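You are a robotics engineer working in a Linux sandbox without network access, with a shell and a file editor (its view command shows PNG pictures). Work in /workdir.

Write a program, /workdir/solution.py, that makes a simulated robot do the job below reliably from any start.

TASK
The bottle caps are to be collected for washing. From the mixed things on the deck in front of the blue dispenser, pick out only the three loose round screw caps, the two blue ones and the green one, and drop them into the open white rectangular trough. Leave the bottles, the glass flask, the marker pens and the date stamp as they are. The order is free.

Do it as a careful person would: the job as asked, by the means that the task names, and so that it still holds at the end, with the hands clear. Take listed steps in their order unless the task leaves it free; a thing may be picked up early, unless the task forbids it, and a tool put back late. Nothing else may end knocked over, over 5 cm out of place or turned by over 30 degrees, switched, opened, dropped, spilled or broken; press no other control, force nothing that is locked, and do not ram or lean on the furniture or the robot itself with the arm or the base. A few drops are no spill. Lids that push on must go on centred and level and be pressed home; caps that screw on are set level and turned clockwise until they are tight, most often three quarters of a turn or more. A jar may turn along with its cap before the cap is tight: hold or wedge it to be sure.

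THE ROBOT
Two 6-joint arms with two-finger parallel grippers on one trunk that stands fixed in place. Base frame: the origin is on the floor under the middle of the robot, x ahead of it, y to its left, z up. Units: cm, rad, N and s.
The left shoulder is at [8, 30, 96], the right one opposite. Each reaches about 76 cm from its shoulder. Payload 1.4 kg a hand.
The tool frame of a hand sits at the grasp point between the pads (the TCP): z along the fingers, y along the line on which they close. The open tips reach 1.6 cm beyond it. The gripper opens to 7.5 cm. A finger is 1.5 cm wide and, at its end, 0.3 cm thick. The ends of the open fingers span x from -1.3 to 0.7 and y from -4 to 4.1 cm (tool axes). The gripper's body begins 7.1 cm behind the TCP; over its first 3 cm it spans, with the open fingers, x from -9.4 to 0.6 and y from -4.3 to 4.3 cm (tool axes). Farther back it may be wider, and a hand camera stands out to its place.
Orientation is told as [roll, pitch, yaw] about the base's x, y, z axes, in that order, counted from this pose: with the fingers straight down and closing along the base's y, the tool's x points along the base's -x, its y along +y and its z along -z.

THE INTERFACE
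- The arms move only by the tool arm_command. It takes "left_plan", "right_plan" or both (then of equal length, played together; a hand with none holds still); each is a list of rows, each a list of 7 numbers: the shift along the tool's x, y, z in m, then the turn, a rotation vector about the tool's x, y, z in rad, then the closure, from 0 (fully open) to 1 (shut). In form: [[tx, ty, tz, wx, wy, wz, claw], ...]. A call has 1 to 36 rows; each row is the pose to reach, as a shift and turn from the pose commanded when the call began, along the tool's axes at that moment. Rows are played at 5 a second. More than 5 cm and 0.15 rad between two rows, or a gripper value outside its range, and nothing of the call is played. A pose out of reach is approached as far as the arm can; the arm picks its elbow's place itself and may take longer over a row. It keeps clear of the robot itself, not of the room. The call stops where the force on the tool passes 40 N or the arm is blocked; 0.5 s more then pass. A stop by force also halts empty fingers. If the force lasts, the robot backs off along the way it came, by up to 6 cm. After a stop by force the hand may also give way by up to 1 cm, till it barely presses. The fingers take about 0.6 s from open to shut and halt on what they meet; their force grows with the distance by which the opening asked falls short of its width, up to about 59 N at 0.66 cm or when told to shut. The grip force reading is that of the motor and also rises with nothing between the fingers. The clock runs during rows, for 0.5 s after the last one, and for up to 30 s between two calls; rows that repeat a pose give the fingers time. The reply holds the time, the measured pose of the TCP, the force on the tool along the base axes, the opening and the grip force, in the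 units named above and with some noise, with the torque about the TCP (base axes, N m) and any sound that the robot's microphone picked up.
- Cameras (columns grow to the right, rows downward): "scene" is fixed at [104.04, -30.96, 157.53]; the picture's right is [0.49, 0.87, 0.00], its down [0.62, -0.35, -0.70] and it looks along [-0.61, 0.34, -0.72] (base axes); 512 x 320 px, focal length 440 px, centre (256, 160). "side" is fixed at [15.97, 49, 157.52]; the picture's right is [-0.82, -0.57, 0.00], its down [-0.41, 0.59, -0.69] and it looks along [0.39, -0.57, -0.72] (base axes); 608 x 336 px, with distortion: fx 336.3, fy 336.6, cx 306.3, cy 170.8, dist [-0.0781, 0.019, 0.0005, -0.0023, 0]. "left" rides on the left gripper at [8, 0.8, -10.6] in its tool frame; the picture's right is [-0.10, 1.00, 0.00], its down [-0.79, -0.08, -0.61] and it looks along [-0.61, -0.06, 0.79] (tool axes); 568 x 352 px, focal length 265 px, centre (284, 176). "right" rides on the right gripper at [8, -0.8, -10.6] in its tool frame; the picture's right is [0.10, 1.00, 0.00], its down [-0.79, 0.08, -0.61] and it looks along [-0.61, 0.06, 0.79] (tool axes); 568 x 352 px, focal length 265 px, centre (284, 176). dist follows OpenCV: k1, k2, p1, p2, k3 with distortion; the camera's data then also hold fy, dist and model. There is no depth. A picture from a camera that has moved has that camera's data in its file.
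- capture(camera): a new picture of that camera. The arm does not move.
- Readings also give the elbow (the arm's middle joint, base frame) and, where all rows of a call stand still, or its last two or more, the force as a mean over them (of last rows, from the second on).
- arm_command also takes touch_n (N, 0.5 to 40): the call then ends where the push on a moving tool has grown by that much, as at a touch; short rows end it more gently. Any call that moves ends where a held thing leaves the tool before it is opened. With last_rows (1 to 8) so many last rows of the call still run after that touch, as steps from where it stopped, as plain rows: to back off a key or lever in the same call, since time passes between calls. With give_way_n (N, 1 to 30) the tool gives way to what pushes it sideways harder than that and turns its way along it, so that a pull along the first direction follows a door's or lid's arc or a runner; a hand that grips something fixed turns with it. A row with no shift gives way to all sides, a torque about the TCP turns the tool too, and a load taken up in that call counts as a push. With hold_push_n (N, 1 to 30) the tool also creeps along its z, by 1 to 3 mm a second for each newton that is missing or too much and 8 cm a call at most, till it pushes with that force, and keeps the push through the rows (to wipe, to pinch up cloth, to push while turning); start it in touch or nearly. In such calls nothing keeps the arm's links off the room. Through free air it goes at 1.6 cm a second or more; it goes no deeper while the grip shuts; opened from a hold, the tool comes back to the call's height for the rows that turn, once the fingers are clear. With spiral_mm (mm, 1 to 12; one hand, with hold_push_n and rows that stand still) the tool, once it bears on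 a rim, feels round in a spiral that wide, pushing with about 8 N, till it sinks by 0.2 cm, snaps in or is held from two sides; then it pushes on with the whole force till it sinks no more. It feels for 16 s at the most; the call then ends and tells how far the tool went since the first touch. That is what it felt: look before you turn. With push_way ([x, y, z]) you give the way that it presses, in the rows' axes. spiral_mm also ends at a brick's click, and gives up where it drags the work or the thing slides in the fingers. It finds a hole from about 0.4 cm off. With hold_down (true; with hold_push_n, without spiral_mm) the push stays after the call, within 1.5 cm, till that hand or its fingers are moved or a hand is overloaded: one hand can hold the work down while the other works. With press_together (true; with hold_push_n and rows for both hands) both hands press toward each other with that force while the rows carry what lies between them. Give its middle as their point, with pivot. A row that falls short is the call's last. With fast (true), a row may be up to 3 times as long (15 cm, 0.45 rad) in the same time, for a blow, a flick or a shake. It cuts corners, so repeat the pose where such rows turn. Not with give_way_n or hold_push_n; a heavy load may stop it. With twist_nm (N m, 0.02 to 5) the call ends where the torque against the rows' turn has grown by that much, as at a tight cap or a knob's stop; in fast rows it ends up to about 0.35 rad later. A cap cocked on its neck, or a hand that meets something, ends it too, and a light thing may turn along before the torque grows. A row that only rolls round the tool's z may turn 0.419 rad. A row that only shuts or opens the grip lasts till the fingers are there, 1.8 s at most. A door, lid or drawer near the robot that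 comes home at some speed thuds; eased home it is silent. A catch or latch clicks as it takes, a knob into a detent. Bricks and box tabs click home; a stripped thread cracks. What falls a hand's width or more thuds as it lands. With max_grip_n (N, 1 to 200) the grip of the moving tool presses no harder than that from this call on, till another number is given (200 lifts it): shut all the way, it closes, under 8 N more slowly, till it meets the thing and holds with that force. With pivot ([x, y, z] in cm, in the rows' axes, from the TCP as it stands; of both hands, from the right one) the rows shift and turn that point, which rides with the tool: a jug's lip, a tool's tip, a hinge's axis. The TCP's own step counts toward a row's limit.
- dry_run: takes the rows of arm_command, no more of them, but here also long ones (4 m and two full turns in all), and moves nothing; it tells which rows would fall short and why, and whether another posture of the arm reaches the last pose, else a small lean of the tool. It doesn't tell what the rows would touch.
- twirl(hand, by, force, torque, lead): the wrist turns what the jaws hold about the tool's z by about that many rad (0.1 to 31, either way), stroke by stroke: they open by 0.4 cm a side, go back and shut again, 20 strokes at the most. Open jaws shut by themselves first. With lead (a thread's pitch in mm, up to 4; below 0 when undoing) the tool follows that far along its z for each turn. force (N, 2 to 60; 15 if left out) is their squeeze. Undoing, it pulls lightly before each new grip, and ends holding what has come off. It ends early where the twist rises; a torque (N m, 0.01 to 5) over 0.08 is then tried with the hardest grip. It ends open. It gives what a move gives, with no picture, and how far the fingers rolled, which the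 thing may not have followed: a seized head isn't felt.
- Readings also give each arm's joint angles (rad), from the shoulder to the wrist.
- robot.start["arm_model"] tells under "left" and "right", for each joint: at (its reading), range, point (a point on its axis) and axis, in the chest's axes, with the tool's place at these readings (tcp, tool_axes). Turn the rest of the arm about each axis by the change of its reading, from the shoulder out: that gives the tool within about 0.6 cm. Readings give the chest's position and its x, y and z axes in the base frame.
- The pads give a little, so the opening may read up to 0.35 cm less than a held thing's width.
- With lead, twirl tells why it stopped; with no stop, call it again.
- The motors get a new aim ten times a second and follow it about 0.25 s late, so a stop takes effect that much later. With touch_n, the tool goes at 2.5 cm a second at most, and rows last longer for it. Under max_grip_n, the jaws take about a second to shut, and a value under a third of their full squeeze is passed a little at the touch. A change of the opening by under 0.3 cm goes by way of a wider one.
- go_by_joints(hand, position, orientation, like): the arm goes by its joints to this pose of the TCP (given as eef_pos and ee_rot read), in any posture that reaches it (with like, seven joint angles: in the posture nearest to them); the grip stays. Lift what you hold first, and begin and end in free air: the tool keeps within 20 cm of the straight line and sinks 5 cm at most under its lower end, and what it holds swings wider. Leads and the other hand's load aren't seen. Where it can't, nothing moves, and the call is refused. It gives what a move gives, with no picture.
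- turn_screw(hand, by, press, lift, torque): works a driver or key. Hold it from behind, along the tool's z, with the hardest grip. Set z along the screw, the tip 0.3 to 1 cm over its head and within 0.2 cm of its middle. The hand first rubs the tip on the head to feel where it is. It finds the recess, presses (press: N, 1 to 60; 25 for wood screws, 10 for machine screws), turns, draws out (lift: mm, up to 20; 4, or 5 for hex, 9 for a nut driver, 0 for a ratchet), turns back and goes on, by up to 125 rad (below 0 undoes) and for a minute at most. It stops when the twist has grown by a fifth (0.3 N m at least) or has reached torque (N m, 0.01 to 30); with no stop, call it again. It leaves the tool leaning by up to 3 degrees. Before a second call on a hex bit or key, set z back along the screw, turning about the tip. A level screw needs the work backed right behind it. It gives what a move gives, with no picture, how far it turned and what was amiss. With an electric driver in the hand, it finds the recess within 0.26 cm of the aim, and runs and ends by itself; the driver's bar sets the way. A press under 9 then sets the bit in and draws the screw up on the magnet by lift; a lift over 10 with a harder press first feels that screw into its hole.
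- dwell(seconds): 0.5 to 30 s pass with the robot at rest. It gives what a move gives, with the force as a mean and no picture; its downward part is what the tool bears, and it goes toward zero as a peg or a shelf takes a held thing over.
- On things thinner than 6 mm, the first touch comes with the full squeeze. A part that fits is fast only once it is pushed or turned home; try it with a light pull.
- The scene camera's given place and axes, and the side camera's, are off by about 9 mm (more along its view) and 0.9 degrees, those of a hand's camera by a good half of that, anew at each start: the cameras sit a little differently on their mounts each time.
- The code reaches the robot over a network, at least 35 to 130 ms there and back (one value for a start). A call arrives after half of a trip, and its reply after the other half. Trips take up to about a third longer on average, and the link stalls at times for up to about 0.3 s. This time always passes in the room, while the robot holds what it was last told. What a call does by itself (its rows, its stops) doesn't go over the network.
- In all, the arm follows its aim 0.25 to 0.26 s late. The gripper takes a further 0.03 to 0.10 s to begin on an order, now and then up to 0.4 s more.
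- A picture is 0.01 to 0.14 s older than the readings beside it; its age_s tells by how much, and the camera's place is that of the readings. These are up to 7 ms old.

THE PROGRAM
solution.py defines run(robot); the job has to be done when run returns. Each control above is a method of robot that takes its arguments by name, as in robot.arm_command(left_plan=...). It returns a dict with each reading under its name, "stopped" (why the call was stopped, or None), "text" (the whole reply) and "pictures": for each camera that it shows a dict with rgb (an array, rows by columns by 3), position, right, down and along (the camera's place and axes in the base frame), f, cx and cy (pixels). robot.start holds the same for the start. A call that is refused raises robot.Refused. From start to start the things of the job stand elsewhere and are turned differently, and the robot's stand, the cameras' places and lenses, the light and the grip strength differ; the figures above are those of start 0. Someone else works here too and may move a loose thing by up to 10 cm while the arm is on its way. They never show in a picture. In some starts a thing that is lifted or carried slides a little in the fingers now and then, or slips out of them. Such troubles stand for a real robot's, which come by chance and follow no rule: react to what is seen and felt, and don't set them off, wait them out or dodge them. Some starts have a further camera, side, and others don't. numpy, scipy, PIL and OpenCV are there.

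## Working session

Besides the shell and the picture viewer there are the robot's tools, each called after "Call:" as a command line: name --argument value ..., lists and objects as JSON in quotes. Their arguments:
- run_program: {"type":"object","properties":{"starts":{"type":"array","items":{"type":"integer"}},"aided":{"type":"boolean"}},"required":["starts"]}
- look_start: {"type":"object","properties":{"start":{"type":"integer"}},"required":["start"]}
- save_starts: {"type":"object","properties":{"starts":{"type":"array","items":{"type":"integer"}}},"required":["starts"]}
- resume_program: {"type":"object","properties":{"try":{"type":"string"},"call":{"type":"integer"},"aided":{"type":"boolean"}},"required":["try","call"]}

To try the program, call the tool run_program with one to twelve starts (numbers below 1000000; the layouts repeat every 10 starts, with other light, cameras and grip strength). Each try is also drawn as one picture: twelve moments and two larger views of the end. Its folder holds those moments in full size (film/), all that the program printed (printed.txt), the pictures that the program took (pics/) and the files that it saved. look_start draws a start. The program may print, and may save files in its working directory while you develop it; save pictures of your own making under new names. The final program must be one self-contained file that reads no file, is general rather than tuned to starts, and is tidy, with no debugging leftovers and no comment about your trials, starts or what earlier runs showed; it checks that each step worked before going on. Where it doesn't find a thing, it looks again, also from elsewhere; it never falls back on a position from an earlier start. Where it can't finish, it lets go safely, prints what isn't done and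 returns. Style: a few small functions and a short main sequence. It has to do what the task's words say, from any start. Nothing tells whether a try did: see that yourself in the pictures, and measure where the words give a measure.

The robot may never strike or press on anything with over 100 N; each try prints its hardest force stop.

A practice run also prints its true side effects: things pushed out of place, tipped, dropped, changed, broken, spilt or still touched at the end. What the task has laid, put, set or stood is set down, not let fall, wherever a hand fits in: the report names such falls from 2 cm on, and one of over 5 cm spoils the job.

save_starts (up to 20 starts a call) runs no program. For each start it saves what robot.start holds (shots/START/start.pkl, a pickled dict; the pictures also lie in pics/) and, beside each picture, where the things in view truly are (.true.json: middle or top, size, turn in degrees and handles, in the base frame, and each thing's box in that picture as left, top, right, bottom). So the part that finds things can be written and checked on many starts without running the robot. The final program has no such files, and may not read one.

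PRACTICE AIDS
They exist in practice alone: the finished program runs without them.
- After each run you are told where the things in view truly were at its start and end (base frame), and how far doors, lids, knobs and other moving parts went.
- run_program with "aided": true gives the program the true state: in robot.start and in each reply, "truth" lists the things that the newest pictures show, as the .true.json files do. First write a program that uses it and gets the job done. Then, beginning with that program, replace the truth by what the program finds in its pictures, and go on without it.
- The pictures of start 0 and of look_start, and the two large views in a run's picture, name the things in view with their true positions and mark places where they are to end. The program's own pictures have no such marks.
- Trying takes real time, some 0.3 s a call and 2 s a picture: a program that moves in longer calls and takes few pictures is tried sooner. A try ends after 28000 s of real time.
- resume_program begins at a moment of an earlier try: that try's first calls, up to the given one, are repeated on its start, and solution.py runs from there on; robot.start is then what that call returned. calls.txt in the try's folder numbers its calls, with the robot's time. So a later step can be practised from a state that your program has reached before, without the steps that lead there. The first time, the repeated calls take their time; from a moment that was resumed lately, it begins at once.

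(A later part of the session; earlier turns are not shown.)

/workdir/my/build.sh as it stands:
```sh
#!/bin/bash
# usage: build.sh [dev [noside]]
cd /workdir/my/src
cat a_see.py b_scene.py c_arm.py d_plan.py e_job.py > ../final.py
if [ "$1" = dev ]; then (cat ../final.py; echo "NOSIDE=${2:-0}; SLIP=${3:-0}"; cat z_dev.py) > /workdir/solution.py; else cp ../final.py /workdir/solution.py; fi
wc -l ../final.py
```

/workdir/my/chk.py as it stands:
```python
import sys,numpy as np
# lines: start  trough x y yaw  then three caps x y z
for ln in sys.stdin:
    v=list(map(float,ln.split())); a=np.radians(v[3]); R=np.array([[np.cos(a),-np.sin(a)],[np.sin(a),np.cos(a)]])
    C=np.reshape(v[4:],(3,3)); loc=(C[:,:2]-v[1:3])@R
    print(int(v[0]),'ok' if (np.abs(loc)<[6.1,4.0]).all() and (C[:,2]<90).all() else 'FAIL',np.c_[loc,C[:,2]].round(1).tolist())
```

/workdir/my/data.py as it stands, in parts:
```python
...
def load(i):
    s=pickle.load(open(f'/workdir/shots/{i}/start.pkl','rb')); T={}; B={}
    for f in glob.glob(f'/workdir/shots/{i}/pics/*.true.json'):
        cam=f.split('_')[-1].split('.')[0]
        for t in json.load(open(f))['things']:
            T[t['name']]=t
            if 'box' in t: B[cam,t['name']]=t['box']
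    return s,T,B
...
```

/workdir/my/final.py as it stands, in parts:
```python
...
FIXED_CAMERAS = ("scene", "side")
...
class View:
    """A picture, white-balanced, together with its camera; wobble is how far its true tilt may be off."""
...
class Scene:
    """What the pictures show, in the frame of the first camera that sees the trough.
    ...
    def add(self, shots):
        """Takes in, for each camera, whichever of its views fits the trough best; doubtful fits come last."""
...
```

View /workdir/runs/030_start114/film.png

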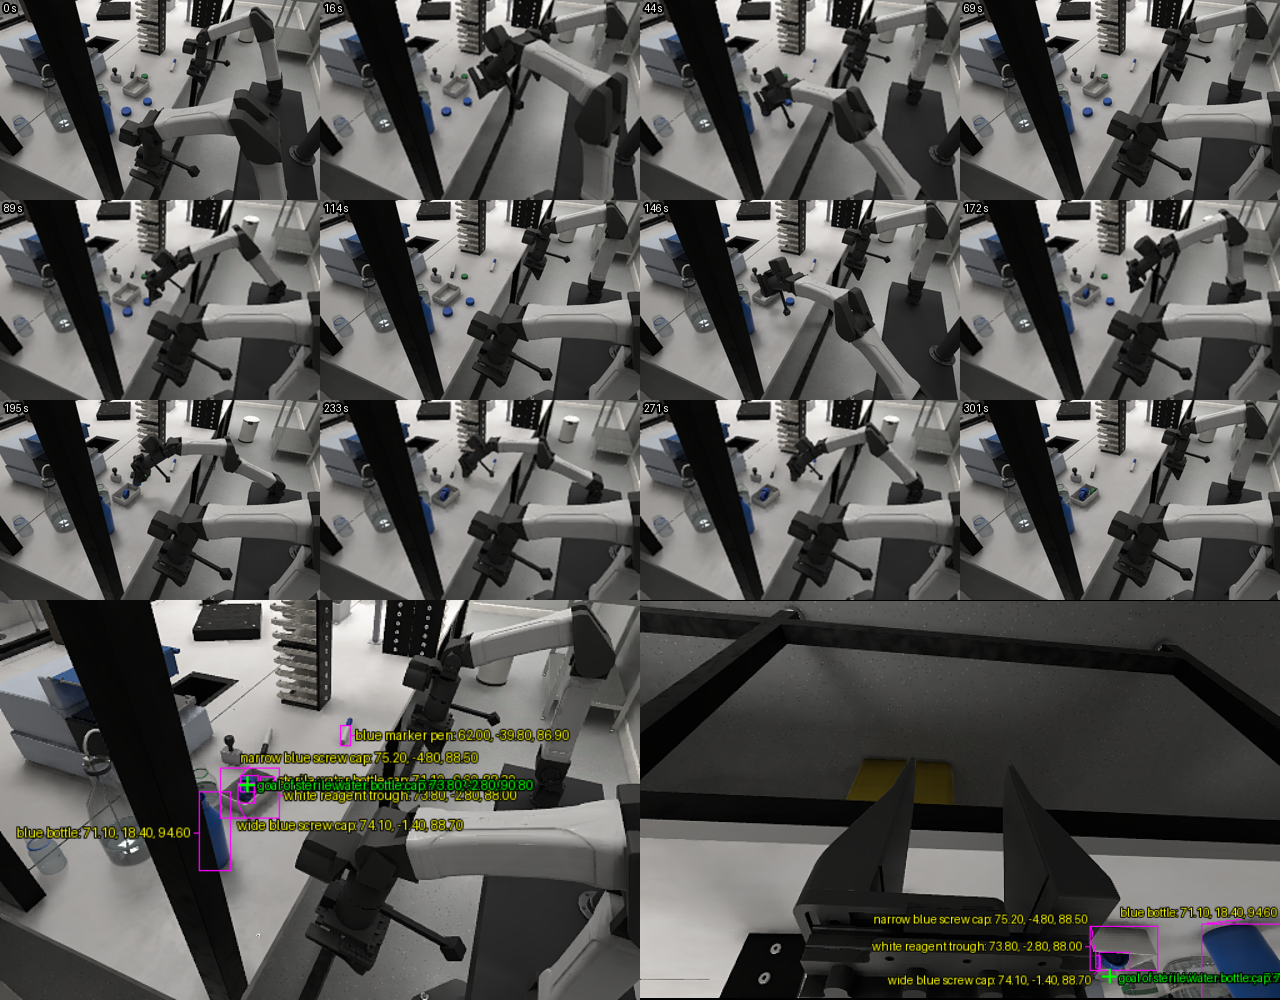

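```bash
cd /workdir/my; ./build.sh; python3 -m pyflakes /workdir/solution.py 2>/dev/null; python3 -m py_compile /workdir/solution.py && echo compiled; awk 'length>120' /workdir/solution.py | wc -l; grep -nE "open\(|pickle|truth|say\(|#" /workdir/solution.py; md5sum /workdir/solution.py
```

```text
907 ../final.py
compiled
0
34:# ---------------------------------------------------------------- seeing
397:# ---------------------------------------------------------------- moving
604:# ---------------------------------------------------------------- planning
714:# ---------------------------------------------------------------- the job
8a092caff8a8414f29363b5f89156a5e  /workdir/solution.py
```

Call:
run_program --starts '[200,211,222,233,244,255,266,277,288,299,304,316]'

```text
start 200: the program ran to its end; ended at 175 s after 113 calls; force stops 0; side effects: none; picture: runs/031_start200/film.png
truly, at the start (base frame, cm): wide blue screw cap middle [63.0, 11.0, 87.0], turned 0.0 degrees; white reagent trough middle [66.7, -4.6, 88.0], turned -101.0 degrees; narrow blue screw cap middle [57.0, 1.0, 87.0], turned 0.0 degrees; sterile water bottle cap middle [68.0, -18.0, 86.8], turned 0.0 degrees; blue marker pen middle [57.0, -34.8, 86.9], turned 10.0 degrees; blue marker cap middle [57.9, -39.9, 86.9], turned 10.0 degrees; blue bottle middle [67.0, 25.4, 94.6], turned -99.0 degrees; black marker cap middle [75.2, -16.6, 86.9], turned 20.0 degrees; black marker pen middle [77.0, -21.5, 86.9], turned 20.0 degrees; tall glass flask middle [82.8, 27.7, 98.5], turned 0.0 degrees
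truly, at the end (base frame, cm): wide blue screw cap middle [66.9, -1.5, 87.4], turned -4.0 degrees; white reagent trough middle [66.8, -4.4, 88.0], turned -102.0 degrees; narrow blue screw cap middle [64.6, -6.9, 87.4], turned -10.0 degrees; sterile water bottle cap middle [69.3, -6.7, 88.3], turned 83.0 degrees; blue marker pen middle [57.0, -34.8, 86.9], turned 10.0 degrees; blue marker cap middle [57.9, -39.9, 86.9], turned 10.0 degrees; blue bottle middle [67.0, 25.4, 94.6], turned -99.0 degrees; black marker cap middle [75.2, -16.6, 86.9], turned 20.0 degrees
truly, parts that move: dispenser plate carrier slides from 0 (shut) to 148 (open) mm: 0 at the start, 0 to 0 on the way, 0 at the end; blue pump cover turns from 0 (shut) to 95 (open) degrees: -0 at the start, -0 to -0 on the way, -0 at the end
All three caps lie in the trough.

start 211: the program ran to its end; ended at 177 s after 110 calls; force stops 0; side effects: none; picture: runs/031_start211/film.png
truly, at the start (base frame, cm): wide blue screw cap middle [63.0, 11.0, 87.0], turned 0.0 degrees; white reagent trough middle [69.2, -6.5, 88.0], turned -162.0 degrees; narrow blue screw cap middle [57.0, 1.0, 87.0], turned 0.0 degrees; sterile water bottle cap middle [68.0, -18.0, 86.8], turned 0.0 degrees; blue marker pen middle [57.0, -34.8, 86.9], turned 10.0 degrees; blue marker cap middle [57.9, -39.9, 86.9], turned 10.0 degrees; blue bottle middle [71.4, 22.1, 94.6], turned 168.0 degrees; small blue-capped bottle middle [75.0, 42.6, 90.6], turned 127.0 degrees; black marker cap middle [75.2, -16.6, 86.9], turned 20.0 degrees; black marker pen middle [77.0, -21.5, 86.9], turned 20.0 degrees; tall glass flask middle [82.8, 27.7, 98.5], turned 0.0 degrees
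truly, at the end (base frame, cm): wide blue screw cap middle [66.7, -7.0, 87.4], turned -12.0 degrees; white reagent trough middle [69.2, -6.5, 88.0], turned -162.0 degrees; narrow blue screw cap middle [73.3, -6.3, 87.4], turned -13.0 degrees; sterile water bottle cap middle [70.1, -3.1, 88.3], turned 22.0 degrees; blue marker pen middle [57.0, -34.8, 86.9], turned 10.0 degrees; blue marker cap middle [57.9, -39.9, 86.9], turned 10.0 degrees; blue bottle middle [71.4, 22.1, 94.6], turned 168.0 degrees; small blue-capped bottle middle [75.0, 42.6, 90.6], turned 127.0 degrees; black marker cap middle [75.2, -16.6, 86.9], turned 20.0 degrees
truly, parts that move: dispenser plate carrier slides from 0 (shut) to 148 (open) mm: 0 at the start, 0 to 0 on the way, 0 at the end; blue pump cover turns from 0 (shut) to 95 (open) degrees: -0 at the start, -0 to -0 on the way, -0 at the end
All three caps lie in the trough.

start 222: the program ran to its end; ended at 177 s after 115 calls; force stops 0; side effects: none; picture: runs/031_start222/film.png
truly, at the start (base frame, cm): wide blue screw cap middle [63.0, 11.0, 87.0], turned 0.0 degrees; white reagent trough middle [69.2, -4.2, 88.0], turned 108.0 degrees; narrow blue screw cap middle [57.0, 1.0, 87.0], turned 0.0 degrees; sterile water bottle cap middle [68.0, -18.0, 86.8], turned 0.0 degrees; blue marker pen middle [57.0, -34.8, 86.9], turned 10.0 degrees; blue marker cap middle [57.9, -39.9, 86.9], turned 10.0 degrees; blue bottle middle [63.6, 28.1, 94.6], turned -33.0 degrees; small blue-capped bottle middle [74.8, 39.6, 90.6], turned 53.0 degrees; black marker cap middle [75.2, -16.6, 86.9], turned 20.0 degrees; black marker pen middle [77.0, -21.5, 86.9], turned 20.0 degrees; tall glass flask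 middle [82.8, 27.7, 98.5], turned 0.0 degrees
truly, at the end (base frame, cm): wide blue screw cap middle [68.5, -1.9, 87.4], turned -4.0 degrees; white reagent trough middle [69.2, -4.2, 88.0], turned 109.0 degrees; narrow blue screw cap middle [68.8, -7.7, 87.4], turned -12.0 degrees; sterile water bottle cap middle [72.6, -6.1, 88.3], turned 115.0 degrees; blue marker pen middle [57.0, -34.8, 86.9], turned 10.0 degrees; blue marker cap middle [57.9, -39.9, 86.9], turned 10.0 degrees; blue bottle middle [63.6, 28.1, 94.6], turned -33.0 degrees; small blue-capped bottle middle [74.8, 39.6, 90.6], turned 53.0 degrees; black marker cap middle [75.2, -16.6, 86.9], turned 20.0 degrees
truly, parts that move: dispenser plate carrier slides from 0 (shut) to 148 (open) mm: 0 at the start, 0 to 0 on the way, 0 at the end; blue pump cover turns from 0 (shut) to 95 (open) degrees: -0 at the start, -0 to -0 on the way, -0 at the end
All three caps lie in the trough.

start 233: the program ran to its end; ended at 184 s after 113 calls; force stops 0; side effects: none; picture: runs/031_start233/film.png
truly, at the start (base frame, cm): wide blue screw cap middle [68.0, 16.0, 87.0], turned 0.0 degrees; white reagent trough middle [73.2, 0.6, 88.0], turned -156.0 degrees; narrow blue screw cap middle [62.0, 6.0, 87.0], turned 0.0 degrees; sterile water bottle cap middle [73.0, -13.0, 86.8], turned 0.0 degrees; blue marker pen middle [62.0, -29.8, 86.9], turned 10.0 degrees; blue marker cap middle [62.9, -34.9, 86.9], turned 10.0 degrees; blue bottle middle [71.1, 24.4, 94.6], turned 176.0 degrees; black marker pen middle [82.0, -16.5, 86.9], turned 20.0 degrees; black marker cap middle [80.2, -11.6, 86.9], turned 20.0 degrees
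truly, at the end (base frame, cm): wide blue screw cap middle [70.4, 0.1, 87.4], turned -51.0 degrees; white reagent trough middle [73.2, 0.6, 88.0], turned -156.0 degrees; narrow blue screw cap middle [75.1, 2.5, 87.4], turned 7.0 degrees; sterile water bottle cap middle [73.0, -0.2, 89.2], turned 17.0 degrees; blue marker pen middle [62.0, -29.8, 86.9], turned 10.0 degrees; blue marker cap middle [62.9, -34.9, 86.9], turned 10.0 degrees; blue bottle middle [71.1, 24.4, 94.6], turned 176.0 degrees
truly, parts that move: dispenser plate carrier slides from 0 (shut) to 148 (open) mm: 0 at the start, 0 to 0 on the way, 0 at the end; blue pump cover turns from 0 (shut) to 95 (open) degrees: -0 at the start, -0 to -0 on the way, -0 at the end
All three caps lie in the trough.

start 244: the program ran to its end; ended at 236 s after 145 calls; force stops 0; side effects: none; picture: runs/031_start244/film.png
truly, at the start (base frame, cm): wide blue screw cap middle [68.0, 6.0, 87.0], turned 0.0 degrees; white reagent trough middle [71.8, -11.1, 88.0], turned 81.0 degrees; narrow blue screw cap middle [62.0, -4.0, 87.0], turned 0.0 degrees; sterile water bottle cap middle [73.0, -23.0, 86.8], turned 0.0 degrees; blue marker pen middle [62.0, -39.8, 86.9], turned 10.0 degrees; blue marker cap middle [62.9, -44.9, 86.9], turned 10.0 degrees; blue bottle middle [71.1, 18.4, 94.6], turned 94.0 degrees; black marker cap middle [80.2, -21.6, 86.9], turned 20.0 degrees; black marker pen middle [82.0, -26.5, 86.9], turned 20.0 degrees
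truly, at the end (base frame, cm): wide blue screw cap middle [71.0, -13.6, 87.4], turned -22.0 degrees; white reagent trough middle [71.8, -11.1, 88.0], turned 81.0 degrees; narrow blue screw cap middle [71.1, -7.0, 87.4], turned -8.0 degrees; sterile water bottle cap middle [73.2, -11.3, 88.3], turned 10.0 degrees; blue marker pen middle [62.0, -39.8, 86.9], turned 10.0 degrees; blue marker cap middle [62.9, -44.9, 86.9], turned 10.0 degrees; blue bottle middle [71.1, 18.4, 94.6], turned 94.0 degrees
truly, parts that move: dispenser plate carrier slides from 0 (shut) to 148 (open) mm: 0 at the start, 0 to 0 on the way, 0 at the end; blue pump cover turns from 0 (shut) to 95 (open) degrees: -0 at the start, -0 to -0 on the way, -0 at the end
Setting the wide blue cap down: the left hand can't get at the trough well
All three caps lie in the trough.

start 255: the program ran to its end; ended at 171 s after 112 calls; force stops 0; side effects: none; picture: runs/031_start255/film.png
truly, at the start (base frame, cm): wide blue screw cap middle [63.0, 16.0, 87.0], turned 0.0 degrees; white reagent trough middle [68.4, 3.2, 88.0], turned 0.0 degrees; narrow blue screw cap middle [57.0, 6.0, 87.0], turned 0.0 degrees; sterile water bottle cap middle [68.0, -13.0, 86.8], turned 0.0 degrees; blue marker pen middle [57.0, -29.8, 86.9], turned 10.0 degrees; blue marker cap middle [57.9, -34.9, 86.9], turned 10.0 degrees; blue bottle middle [70.0, 25.1, 94.6], turned 36.0 degrees; small blue-capped bottle middle [72.8, 46.2, 90.6], turned -12.0 degrees; black marker pen middle [77.0, -16.5, 86.9], turned 20.0 degrees; black marker cap middle [75.2, -11.6, 86.9], turned 20.0 degrees; tall glass flask middle [82.8, 32.7, 98.5], turned 0.0 degrees; clear microplate middle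 [78.5, -45.0, 101.7], turned 0.0 degrees
truly, at the end (base frame, cm): wide blue screw cap middle [65.1, 4.5, 87.4], turned -27.0 degrees; white reagent trough middle [68.4, 3.2, 88.0], turned 0.0 degrees; narrow blue screw cap middle [71.3, 4.1, 87.4], turned 7.0 degrees; sterile water bottle cap middle [68.6, 1.1, 88.4], turned 39.0 degrees; blue marker pen middle [57.0, -29.8, 86.9], turned 10.0 degrees; blue marker cap middle [57.9, -34.9, 86.9], turned 10.0 degrees; blue bottle middle [70.0, 25.1, 94.6], turned 36.0 degrees; small blue-capped bottle middle [72.8, 46.2, 90.6], turned -12.0 degrees
truly, parts that move: dispenser plate carrier slides from 0 (shut) to 148 (open) mm: 0 at the start, 0 to 0 on the way, 0 at the end; blue pump cover turns from 0 (shut) to 95 (open) degrees: -0 at the start, -0 to -0 on the way, -0 at the end
All three caps lie in the trough.

start 266: the program ran to its end; ended at 274 s after 162 calls; force stops 0; side effects: none; picture: runs/031_start266/film.png
truly, at the start (base frame, cm): wide blue screw cap middle [68.0, 11.0, 87.0], turned 0.0 degrees; white reagent trough middle [73.2, -4.1, 88.0], turned -119.0 degrees; narrow blue screw cap middle [62.0, 1.0, 87.0], turned 0.0 degrees; sterile water bottle cap middle [73.0, -18.0, 86.8], turned 0.0 degrees; blue marker pen middle [62.0, -34.8, 86.9], turned 10.0 degrees; blue marker cap middle [62.9, -39.9, 86.9], turned 10.0 degrees; blue bottle middle [74.1, 28.7, 94.6], turned 82.0 degrees; black marker cap middle [80.2, -16.6, 86.9], turned 20.0 degrees; black marker pen middle [82.0, -21.5, 86.9], turned 20.0 degrees
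truly, at the end (base frame, cm): wide blue screw cap middle [69.7, -6.6, 87.4], turned -19.0 degrees; white reagent trough middle [72.9, -4.1, 88.0], turned -119.0 degrees; narrow blue screw cap middle [72.8, -0.5, 87.4], turned 3.0 degrees; sterile water bottle cap middle [75.6, -3.3, 87.2], turned 6.0 degrees; blue marker pen middle [62.0, -34.8, 86.9], turned 10.0 degrees; blue marker cap middle [62.9, -39.9, 86.9], turned 10.0 degrees; blue bottle middle [74.1, 28.7, 94.6], turned 82.0 degrees
truly, parts that move: dispenser plate carrier slides from 0 (shut) to 148 (open) mm: 0 at the start, 0 to 0 on the way, 0 at the end; blue pump cover turns from 0 (shut) to 95 (open) degrees: -0 at the start, -0 to -0 on the way, -0 at the end
Trying again: the wide blue cap was not gripped across its middle
Setting the wide blue cap down: the left hand can't get at the trough well
All three caps lie in the trough.

start 277: the program ran to its end; ended at 239 s after 141 calls; force stops 0; side effects: none; picture: runs/031_start277/film.png
truly, at the start (base frame, cm): wide blue screw cap middle [68.0, 6.0, 87.0], turned 0.0 degrees; white reagent trough middle [74.0, -6.8, 88.0], turned -150.0 degrees; narrow blue screw cap middle [62.0, -4.0, 87.0], turned 0.0 degrees; sterile water bottle cap middle [73.0, -23.0, 86.8], turned 0.0 degrees; blue marker pen middle [62.0, -39.8, 86.9], turned 10.0 degrees; blue marker cap middle [62.9, -44.9, 86.9], turned 10.0 degrees; blue bottle middle [75.2, 23.6, 94.6], turned 155.0 degrees; small blue-capped bottle middle [80.9, 34.6, 90.6], turned 127.0 degrees; black marker cap middle [80.2, -21.6, 86.9], turned 20.0 degrees; black marker pen middle [82.0, -26.5, 86.9], turned 20.0 degrees
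truly, at the end (base frame, cm): wide blue screw cap middle [70.4, -7.2, 87.4], turned -11.0 degrees; white reagent trough middle [74.0, -6.8, 88.0], turned -150.0 degrees; narrow blue screw cap middle [75.2, -7.9, 87.4], turned 79.0 degrees; sterile water bottle cap middle [76.7, -3.5, 88.3], turned -40.0 degrees; blue marker pen middle [62.0, -39.8, 86.9], turned 10.0 degrees; blue marker cap middle [62.9, -44.9, 86.9], turned 10.0 degrees; blue bottle middle [75.2, 23.6, 94.6], turned 155.0 degrees
truly, parts that move: dispenser plate carrier slides from 0 (shut) to 148 (open) mm: 0 at the start, 0 to 0 on the way, 0 at the end; blue pump cover turns from 0 (shut) to 95 (open) degrees: -0 at the start, -0 to -0 on the way, -0 at the end
Setting the wide blue cap down: the left hand can't get at the trough well
All three caps lie in the trough.

start 288: the program ran to its end; ended at 187 s after 116 calls; force stops 0; side effects: none; picture: runs/031_start288/film.png
truly, at the start (base frame, cm): wide blue screw cap middle [63.0, 11.0, 87.0], turned 0.0 degrees; white reagent trough middle [68.3, -4.3, 88.0], turned -75.0 degrees; narrow blue screw cap middle [57.0, 1.0, 87.0], turned 0.0 degrees; sterile water bottle cap middle [68.0, -18.0, 86.8], turned 0.0 degrees; blue marker pen middle [57.0, -34.8, 86.9], turned 10.0 degrees; blue marker cap middle [57.9, -39.9, 86.9], turned 10.0 degrees; blue bottle middle [70.4, 22.4, 94.6], turned 89.0 degrees; black marker cap middle [75.2, -16.6, 86.9], turned 20.0 degrees; black marker pen middle [77.0, -21.5, 86.9], turned 20.0 degrees; tall glass flask middle [82.8, 27.7, 98.5], turned 0.0 degrees
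truly, at the end (base frame, cm): wide blue screw cap middle [66.3, -1.4, 87.4], turned -5.0 degrees; white reagent trough middle [68.1, -4.3, 88.0], turned -76.0 degrees; narrow blue screw cap middle [67.6, -7.6, 87.4], turned -12.0 degrees; sterile water bottle cap middle [70.5, -5.0, 88.3], turned -38.0 degrees; blue marker pen middle [57.0, -34.8, 86.9], turned 10.0 degrees; blue marker cap middle [57.9, -39.9, 86.9], turned 10.0 degrees; blue bottle middle [70.4, 22.4, 94.6], turned 89.0 degrees; black marker cap middle [75.2, -16.6, 86.9], turned 20.0 degrees
truly, parts that move: dispenser plate carrier slides from 0 (shut) to 148 (open) mm: 0 at the start, 0 to 0 on the way, 0 at the end; blue pump cover turns from 0 (shut) to 95 (open) degrees: -0 at the start, -0 to -0 on the way, -0 at the end
All three caps lie in the trough.

start 299: the program ran to its end; ended at 177 s after 108 calls; force stops 0; side effects: none; picture: runs/031_start299/film.png
truly, at the start (base frame, cm): wide blue screw cap middle [63.0, 6.0, 87.0], turned 0.0 degrees; white reagent trough middle [68.7, -6.0, 88.0], turned 34.0 degrees; narrow blue screw cap middle [57.0, -4.0, 87.0], turned 0.0 degrees; sterile water bottle cap middle [68.0, -23.0, 86.8], turned 0.0 degrees; blue marker pen middle [57.0, -39.8, 86.9], turned 10.0 degrees; blue marker cap middle [57.9, -44.9, 86.9], turned 10.0 degrees; blue bottle middle [64.4, 17.1, 94.6], turned 123.0 degrees; black marker cap middle [75.2, -21.6, 86.9], turned 20.0 degrees; black marker pen middle [77.0, -26.5, 86.9], turned 20.0 degrees; small blue-capped bottle middle [78.1, 36.8, 90.6], turned -101.0 degrees; tall glass flask middle [82.8, 22.7, 98.5], turned 0.0 degrees; date stamp middle [81.0, -14.0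, 90.2], turned 0.0 degrees
truly, at the end (base frame, cm): wide blue screw cap middle [66.7, -8.4, 87.4], turned -13.0 degrees; white reagent trough middle [68.7, -6.0, 88.0], turned 34.0 degrees; narrow blue screw cap middle [69.6, -3.3, 87.4], turned -4.0 degrees; sterile water bottle cap middle [72.1, -7.2, 88.3], turned 29.0 degrees; blue marker pen middle [57.0, -39.8, 86.9], turned 10.0 degrees; blue marker cap middle [57.9, -44.9, 86.9], turned 10.0 degrees; blue bottle middle [64.4, 17.1, 94.6], turned 123.0 degrees; black marker cap middle [75.2, -21.6, 86.9], turned 20.0 degrees; black marker pen middle [77.0, -26.5, 86.9], turned 20.0 degrees
truly, parts that move: dispenser plate carrier slides from 0 (shut) to 148 (open) mm: 0 at the start, 0 to 0 on the way, 0 at the end; blue pump cover turns from 0 (shut) to 95 (open) degrees: -0 at the start, -0 to -0 on the way, -0 at the end
All three caps lie in the trough.

start 304: the program ran to its end; ended at 228 s after 142 calls; force stops 0; side effects: none; picture: runs/031_start304/film.png
truly, at the start (base frame, cm): wide blue screw cap middle [68.0, 6.0, 87.0], turned 0.0 degrees; white reagent trough middle [71.8, -11.1, 88.0], turned 81.0 degrees; narrow blue screw cap middle [62.0, -4.0, 87.0], turned 0.0 degrees; sterile water bottle cap middle [73.0, -23.0, 86.8], turned 0.0 degrees; blue marker pen middle [62.0, -39.8, 86.9], turned 10.0 degrees; blue marker cap middle [62.9, -44.9, 86.9], turned 10.0 degrees; blue bottle middle [71.1, 18.4, 94.6], turned 94.0 degrees; black marker cap middle [80.2, -21.6, 86.9], turned 20.0 degrees; black marker pen middle [82.0, -26.5, 86.9], turned 20.0 degrees
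truly, at the end (base frame, cm): wide blue screw cap middle [69.6, -14.4, 87.4], turned -26.0 degrees; white reagent trough middle [71.8, -11.1, 88.0], turned 81.0 degrees; narrow blue screw cap middle [71.7, -7.6, 87.4], turned -3.0 degrees; sterile water bottle cap middle [73.7, -12.0, 88.5], turned 19.0 degrees; blue marker pen middle [62.0, -39.8, 86.9], turned 10.0 degrees; blue marker cap middle [62.9, -44.9, 86.9], turned 10.0 degrees; blue bottle middle [71.1, 18.4, 94.6], turned 94.0 degrees
truly, parts that move: dispenser plate carrier slides from 0 (shut) to 148 (open) mm: 0 at the start, 0 to 0 on the way, 0 at the end; blue pump cover turns from 0 (shut) to 95 (open) degrees: -0 at the start, -0 to -0 on the way, -0 at the end
Setting the wide blue cap down: the left hand can't get at the trough well
All three caps lie in the trough.

start 316: the program ran to its end; ended at 235 s after 143 calls; force stops 0; side effects: none; picture: runs/031_start316/film.png
truly, at the start (base frame, cm): wide blue screw cap middle [68.0, 11.0, 87.0], turned 0.0 degrees; white reagent trough middle [73.2, -4.1, 88.0], turned -119.0 degrees; narrow blue screw cap middle [62.0, 1.0, 87.0], turned 0.0 degrees; sterile water bottle cap middle [73.0, -18.0, 86.8], turned 0.0 degrees; blue marker pen middle [62.0, -34.8, 86.9], turned 10.0 degrees; blue marker cap middle [62.9, -39.9, 86.9], turned 10.0 degrees; blue bottle middle [74.1, 28.7, 94.6], turned 82.0 degrees; black marker cap middle [80.2, -16.6, 86.9], turned 20.0 degrees; black marker pen middle [82.0, -21.5, 86.9], turned 20.0 degrees
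truly, at the end (base frame, cm): wide blue screw cap middle [72.3, -5.7, 87.4], turned -23.0 degrees; white reagent trough middle [73.2, -4.1, 88.0], turned -119.0 degrees; narrow blue screw cap middle [74.0, -1.6, 87.4], turned 3.0 degrees; sterile water bottle cap middle [69.1, -7.4, 88.3], turned -28.0 degrees; blue marker pen middle [62.0, -34.8, 86.9], turned 10.0 degrees; blue marker cap middle [62.9, -39.9, 86.9], turned 10.0 degrees; blue bottle middle [74.1, 28.7, 94.6], turned 82.0 degrees
truly, parts that move: dispenser plate carrier slides from 0 (shut) to 148 (open) mm: 0 at the start, 0 to 0 on the way, 0 at the end; blue pump cover turns from 0 (shut) to 95 (open) degrees: -0 at the start, -0 to -0 on the way, -0 at the end
Setting the wide blue cap down: the left hand can't get at the trough well
All three caps lie in the trough.
```

```bash
cd /workdir; python3 my/chk.py <<'E'
200 66.8 -4.4 -102 66.9 -1.5 87.4 64.6 -6.9 87.4 69.3 -6.7 88.3
211 69.2 -6.5 -162 66.7 -7.0 87.4 73.3 -6.3 87.4 70.1 -3.1 88.3
222 69.2 -4.2 109 68.5 -1.9 87.4 68.8 -7.7 87.4 72.6 -6.1 88.3
233 73.2 0.6 -156 70.4 0.1 87.4 75.1 2.5 87.4 73.0 -0.2 89.2
244 71.8 -11.1 81 71.0 -13.6 87.4 71.1 -7.0 87.4 73.2 -11.3 88.3
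255 68.4 3.2 0 65.1 4.5 87.4 71.3 4.1 87.4 68.6 1.1 88.4
266 72.9 -4.1 -119 69.7 -6.6 87.4 72.8 -0.5 87.4 75.6 -3.3 87.2
277 74.0 -6.8 -150 70.4 -7.2 87.4 75.2 -7.9 87.4 76.7 -3.5 88.3
288 68.1 -4.3 -76 66.3 -1.4 87.4 67.6 -7.6 87.4 70.5 -5.0 88.3
299 68.7 -6.0 34 66.7 -8.4 87.4 69.6 -3.3 87.4 72.1 -7.2 88.3
304 71.8 -11.1 81 69.6 -14.4 87.4 71.7 -7.6 87.4 73.7 -12.0 88.5
316 73.2 -4.1 -119 72.3 -5.7 87.4 74.0 -1.6 87.4 69.1 -7.4 88.3
E
cat runs/031_start266/calls.txt | head -48 | tr '\n' ';'; ls runs/031_start266/pics | head -40
```

```text
200 ok [[-2.9, -0.5, 87.4], [2.9, -1.6, 87.4], [1.7, 2.9, 88.3]]
211 ok [[2.5, -0.3, 87.4], [-4.0, 1.1, 87.4], [-1.9, -3.0, 88.3]]
222 ok [[2.4, -0.1, 87.4], [-3.2, 1.5, 87.4], [-2.9, -2.6, 88.3]]
233 ok [[2.8, -0.7, 87.4], [-2.5, -1.0, 87.4], [0.5, 0.6, 89.2]]
244 ok [[-2.6, 0.4, 87.4], [3.9, 1.3, 87.4], [0.0, -1.4, 88.3]]
255 ok [[-3.3, 1.3, 87.4], [2.9, 0.9, 87.4], [0.2, -2.1, 88.4]]
266 ok [[3.7, -1.6, 87.4], [-3.1, -1.8, 87.4], [-2.0, 2.0, 87.2]]
277 ok [[3.3, -1.5, 87.4], [-0.5, 1.6, 87.4], [-4.0, -1.5, 88.3]]
288 ok [[-3.2, -1.0, 87.4], [3.1, -1.3, 87.4], [1.3, 2.2, 88.3]]
299 ok [[-3.0, -0.9, 87.4], [2.3, 1.7, 87.4], [2.1, -2.9, 88.3]]
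304 ok [[-3.6, 1.7, 87.4], [3.4, 0.6, 87.4], [-0.6, -2.0, 88.5]]
316 ok [[1.8, -0.0, 87.4], [-2.6, -0.5, 87.4], [4.9, -2.0, 88.3]]
1 2.2 s arm_command;2 4.4 s arm_command;3 5.2 s go_by_joints;4 7.4 s arm_command;5 9.6 s arm_command;6 10.4 s go_by_joints;7 10.5 s capture;8 10.6 s capture;9 14.4 s arm_command;10 18.0 s arm_command;11 21.4 s arm_command;12 21.5 s capture;13 23.3 s arm_command;14 23.4 s capture;15 26.0 s arm_command;16 26.1 s capture;17 26.3 s capture;18 26.4 s capture;19 30.3 s arm_command;20 30.5 s capture;21 33.0 s arm_command;22 33.0 s capture;23 35.3 s arm_command;24 35.4 s capture;25 37.0 s arm_command;26 37.1 s capture;27 39.7 s arm_command;28 41.3 s arm_command;29 43.5 s arm_command;30 46.2 s arm_command;31 50.0 s arm_command;32 51.1 s go_by_joints;33 51.2 s capture;34 51.3 s capture;35 55.0 s arm_command;36 58.1 s arm_command;37 61.0 s arm_command;38 61.0 s capture;39 62.9 s arm_command;40 62.9 s capture;41 65.7 s arm_command;42 65.8 s capture;43 66.0 s capture;44 66.1 s capture;45 71.4 s arm_command;46 71.5 s capture;47 73.7 s arm_command;48 73.8 s capture;000_left.json
000_left.png
000_right.json
000_right.png
000_scene.json
000_scene.png
000_side.json
000_side.png
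009_scene.json
009_scene.png
010_side.json
010_side.png
015_right.json
015_right.png
018_right.json
018_right.png
020_right.json
020_right.png
021_scene.json
021_scene.png
022_side.json
022_side.png
024_right.json
024_right.png
027_right.json
027_right.png
029_right.json
029_right.png
031_right.json
031_right.png
040_scene.json
040_scene.png
041_side.json
041_side.png
046_left.json
046_left.png
048_left.json
048_left.png
051_left.json
051_left.png
```

View /workdir/runs/031_start266/film.png

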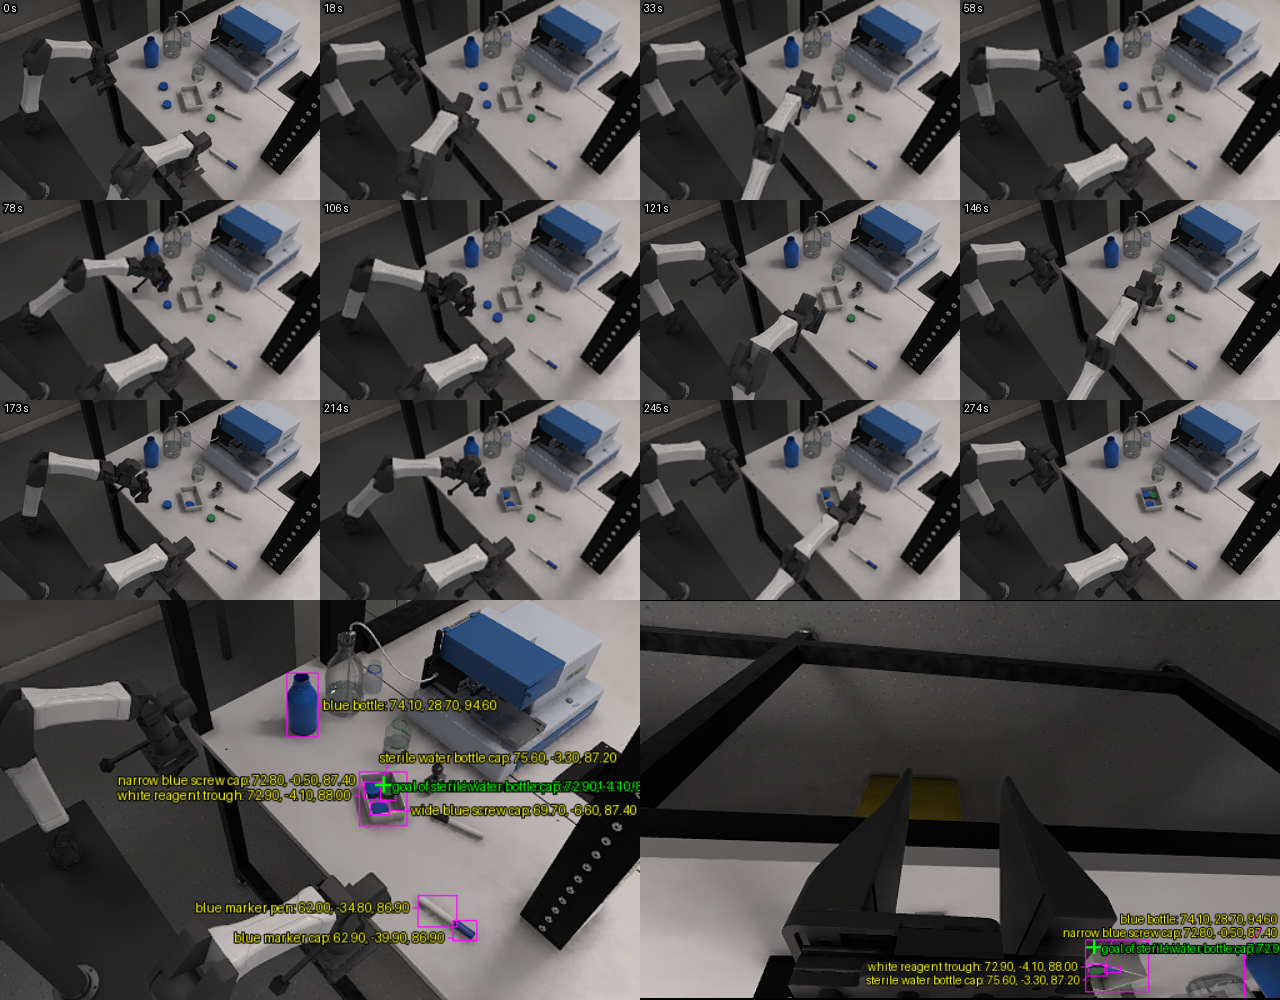

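```bash
cd /workdir; cat > /tmp/s.py <<'E'
import sys,json; sys.path.insert(0,'/workdir/my')
from final import *
from PIL import Image
np.set_printoptions(precision=2,suppress=True)
def pic(p):
    d=json.load(open(p+'.json')); d['rgb']=np.array(Image.open(p+'.png').convert('RGB')); return d
r='runs/031_start266/pics/'
print(json.load(open(r+'009_scene.json')))
for a,b in(('009','010'),('040','041')):
    for cams in (('scene','side'),('scene',),('side',)):
        sc=Scene(); sc.add({c:[View(pic(r+{'scene':a,'side':b}[c]+'_'+c))] for c in cams})
        print(a,cams,sc.offsets,[(c,p,round(float(q),2)) for c,p,q in sc.sightings])
E
OMP_NUM_THREADS=1 python3 /tmp/s.py; ls shots | wc -l; ls shots | tr '\n' ' '
```

```text
{'position': [8.51, -59.84, 193.11], 'right': [0.7811, -0.6244, 0.0], 'down': [-0.5016, -0.6274, -0.5956], 'along': [0.3719, 0.4653, -0.8032], 'f': 439.6, 'cx': 256.0, 'cy': 160.0, 'age_s': 0.051}
009 ('scene', 'side') {'scene': array([0., 0., 0.]), 'side': array([-4.37, -1.8 ,  0.  ])} [('blue', array([64.34,  7.17, 87.  ]), 2.11), ('blue', array([58.63, -2.49, 87.  ]), 1.94), ('green', array([ 69.71, -21.02,  86.85]), 1.69)]
009 ('scene',) {'scene': array([0., 0., 0.])} [('blue', array([64.34,  7.17, 87.  ]), 2.11), ('blue', array([58.63, -2.49, 87.  ]), 1.94), ('green', array([ 69.71, -21.02,  86.85]), 1.69)]
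009 ('side',) {'side': array([0., 0., 0.])} [('blue', array([68.91,  9.18, 87.  ]), 2.22), ('blue', array([62.9 , -0.59, 87.  ]), 2.04), ('green', array([ 73.52, -19.31,  86.85]), 1.8)]
040 ('scene', 'side') {'scene': array([0., 0., 0.]), 'side': array([-4.37, -1.8 ,  0.  ])} [('blue', array([64.34,  7.16, 87.  ]), 2.13), ('blue', array([58.7 , -2.73, 87.  ]), 1.97), ('green', array([ 69.71, -21.  ,  86.85]), 1.69)]
040 ('scene',) {'scene': array([0., 0., 0.])} [('blue', array([64.34,  7.16, 87.  ]), 2.13), ('blue', array([58.7 , -2.73, 87.  ]), 1.97), ('green', array([ 69.71, -21.  ,  86.85]), 1.69)]
040 ('side',) {'side': array([0., 0., 0.])} [('blue', array([68.91,  9.19, 87.  ]), 2.21), ('blue', array([62.96, -0.79, 87.  ]), 2.03), ('green', array([ 73.52, -19.32,  86.85]), 1.82)]
100
0 1 10 1000 100000 11 12 12344 13 14 15 16 17 18 19 2 20 2001 21 212121 22 23 23455 24 25 26 27 28 29 3 30 31 32 33 333332 34 34566 35 3502 36 37 38 39 4 40 41 42 43 44 444443 45 45677 46 47 48 49 5 50 51 52 53 54 55 555554 56 56788 57 58 59 6 60 61 62 63 64 65 66 666665 67 67899 68 69 7 70 71 72 73 74 75 76 77 7773 777776 78 79 8 888887 9 999998 999999 
```

```bash
cd /workdir; ls shots/0 shots/0/pics; head -c 700 shots/0/pics/*scene*.true.json; echo; cat > my/fe.py <<'E'
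import os; os.environ['OMP_NUM_THREADS']='1'
import sys,json,pickle,glob; sys.path.insert(0,'/workdir/my')
from final import *
from multiprocessing import Pool
np.set_printoptions(precision=1,suppress=True,linewidth=200)
def one(k):
    st=pickle.load(open(f'shots/{k}/start.pkl','rb'))
    T={}
    for f in glob.glob(f'shots/{k}/pics/*.true.json'):
        d=json.load(open(f)); d=d if isinstance(d,list) else d.get('things',d)
        for t in d: T[t['name']]=t
    sc=Scene(); sc.add({c:[View(st['pictures'][c])] for c in FIXED_CAMERAS if c in st['pictures']})
    if sc.rim is None: return k,None,None,0
    e=np.array(T['white reagent trough']['centre'][:2])-sc.rim[:2]
    m=e+np.mean(list(sc.offsets.values()),0)[:2]
    return k,e,m,len(sc.offsets),'side' in st['pictures']
if __name__=='__main__':
    R=Pool(2).map(one,sorted(os.listdir('shots'),key=int))
    pickle.dump(R,open('/tmp/fe.pkl','wb'))
    G=[r for r in R if r[1] is not None]; print(len(G),len(R),'with side',sum(r[4] for r in G),'two used',sum(r[3]==2 for r in G))
    for i in (1,2): 
        n=np.array([np.linalg.norm(r[i]) for r in G]); print(np.percentile(n,[25,50,75,90,95,98,100]),np.std([r[i] for r in G],0),np.mean([r[i] for r in G],0))
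    for r in sorted(G,key=lambda r:-np.linalg.norm(r[1]))[:14]: print(r)
E
time python3 my/fe.py
```

```text
shots/0:
pics
start.pkl

shots/0/pics:
000_left.json
000_left.png
000_left.true.json
000_right.json
000_right.png
000_right.true.json
000_scene.json
000_scene.png
000_scene.true.json
000_side.json
000_side.png
000_side.true.json
{"time_s": 0.0, "things": [{"name": "wide blue screw cap", "centre": [63.0, 11.0, 87.0], "size": [4.6, 4.6, 2.0], "yaw": 0.0, "tilt": 0, "foot_top_z": [86.0, 88.0], "box": [325, 190, 349, 213]}, {"name": "white reagent trough", "centre": [66.7, -4.6, 88.0], "size": [12.7, 8.5, 4.0], "yaw": -101.0, "tilt": 0, "foot_top_z": [86.0, 90.0], "box": [242, 213, 323, 278]}, {"name": "narrow blue screw cap", "centre": [57.0, 1.0, 87.0], "size": [4.2, 4.2, 2.0], "yaw": 0.0, "tilt": 0, "foot_top_z": [86.0, 88.0], "box": [269, 190, 290, 212]}, {"name": "sterile water bottle cap", "centre": [68.0, -18.0, 86.8], "size": [3.8, 3.8, 1.7], "yaw": 0.0, "tilt": 0, "foot_top_z": [86.0, 87.7], "box": [209, 275, 2
100 100 with side 100 two used 99
[0.7 1.3 1.8 2.3 2.6 3.3 3.6] [1.1 1. ] [-0.2  0.1]
[0.5 0.7 1.1 1.4 1.6 1.8 2.3] [0.7 0.7] [-0.1  0.1]
('59', array([-2.1, -2.9]), array([-0.1, -1. ]), 2, True)
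('30', array([-2.2, -2.6]), array([-0.8, -1.2]), 2, True)
('5', array([-3.3,  0.1]), array([-1.6,  0.7]), 2, True)
('24', array([-2.6, -1.9]), array([-1.4, -1.7]), 2, True)
('444443', array([-2.3, -1.4]), array([-0.9, -1. ]), 2, True)
('55', array([-2.1,  1.6]), array([-0.6,  0.7]), 2, True)
('9', array([-2.6, -0. ]), array([-1.5,  0.1]), 2, True)
('60', array([0. , 2.5]), array([0.1, 0.9]), 2, True)
('12', array([-0.8,  2.3]), array([-0.6,  1. ]), 2, True)
('71', array([-0.3,  2.3]), array([-0.5,  0.6]), 2, True)
('13', array([-1.1, -2. ]), array([-1.1, -2. ]), 1, True)
('57', array([-1.3, -1.8]), array([-1.1, -0.7]), 2, True)
('888887', array([0.8, 2. ]), array([0.3, 0.3]), 2, True)
('21', array([1.9, 1. ]), array([1.3, 0. ]), 2, True)
real	1m15.642s
user	2m27.706s
sys	0m1.369s
```

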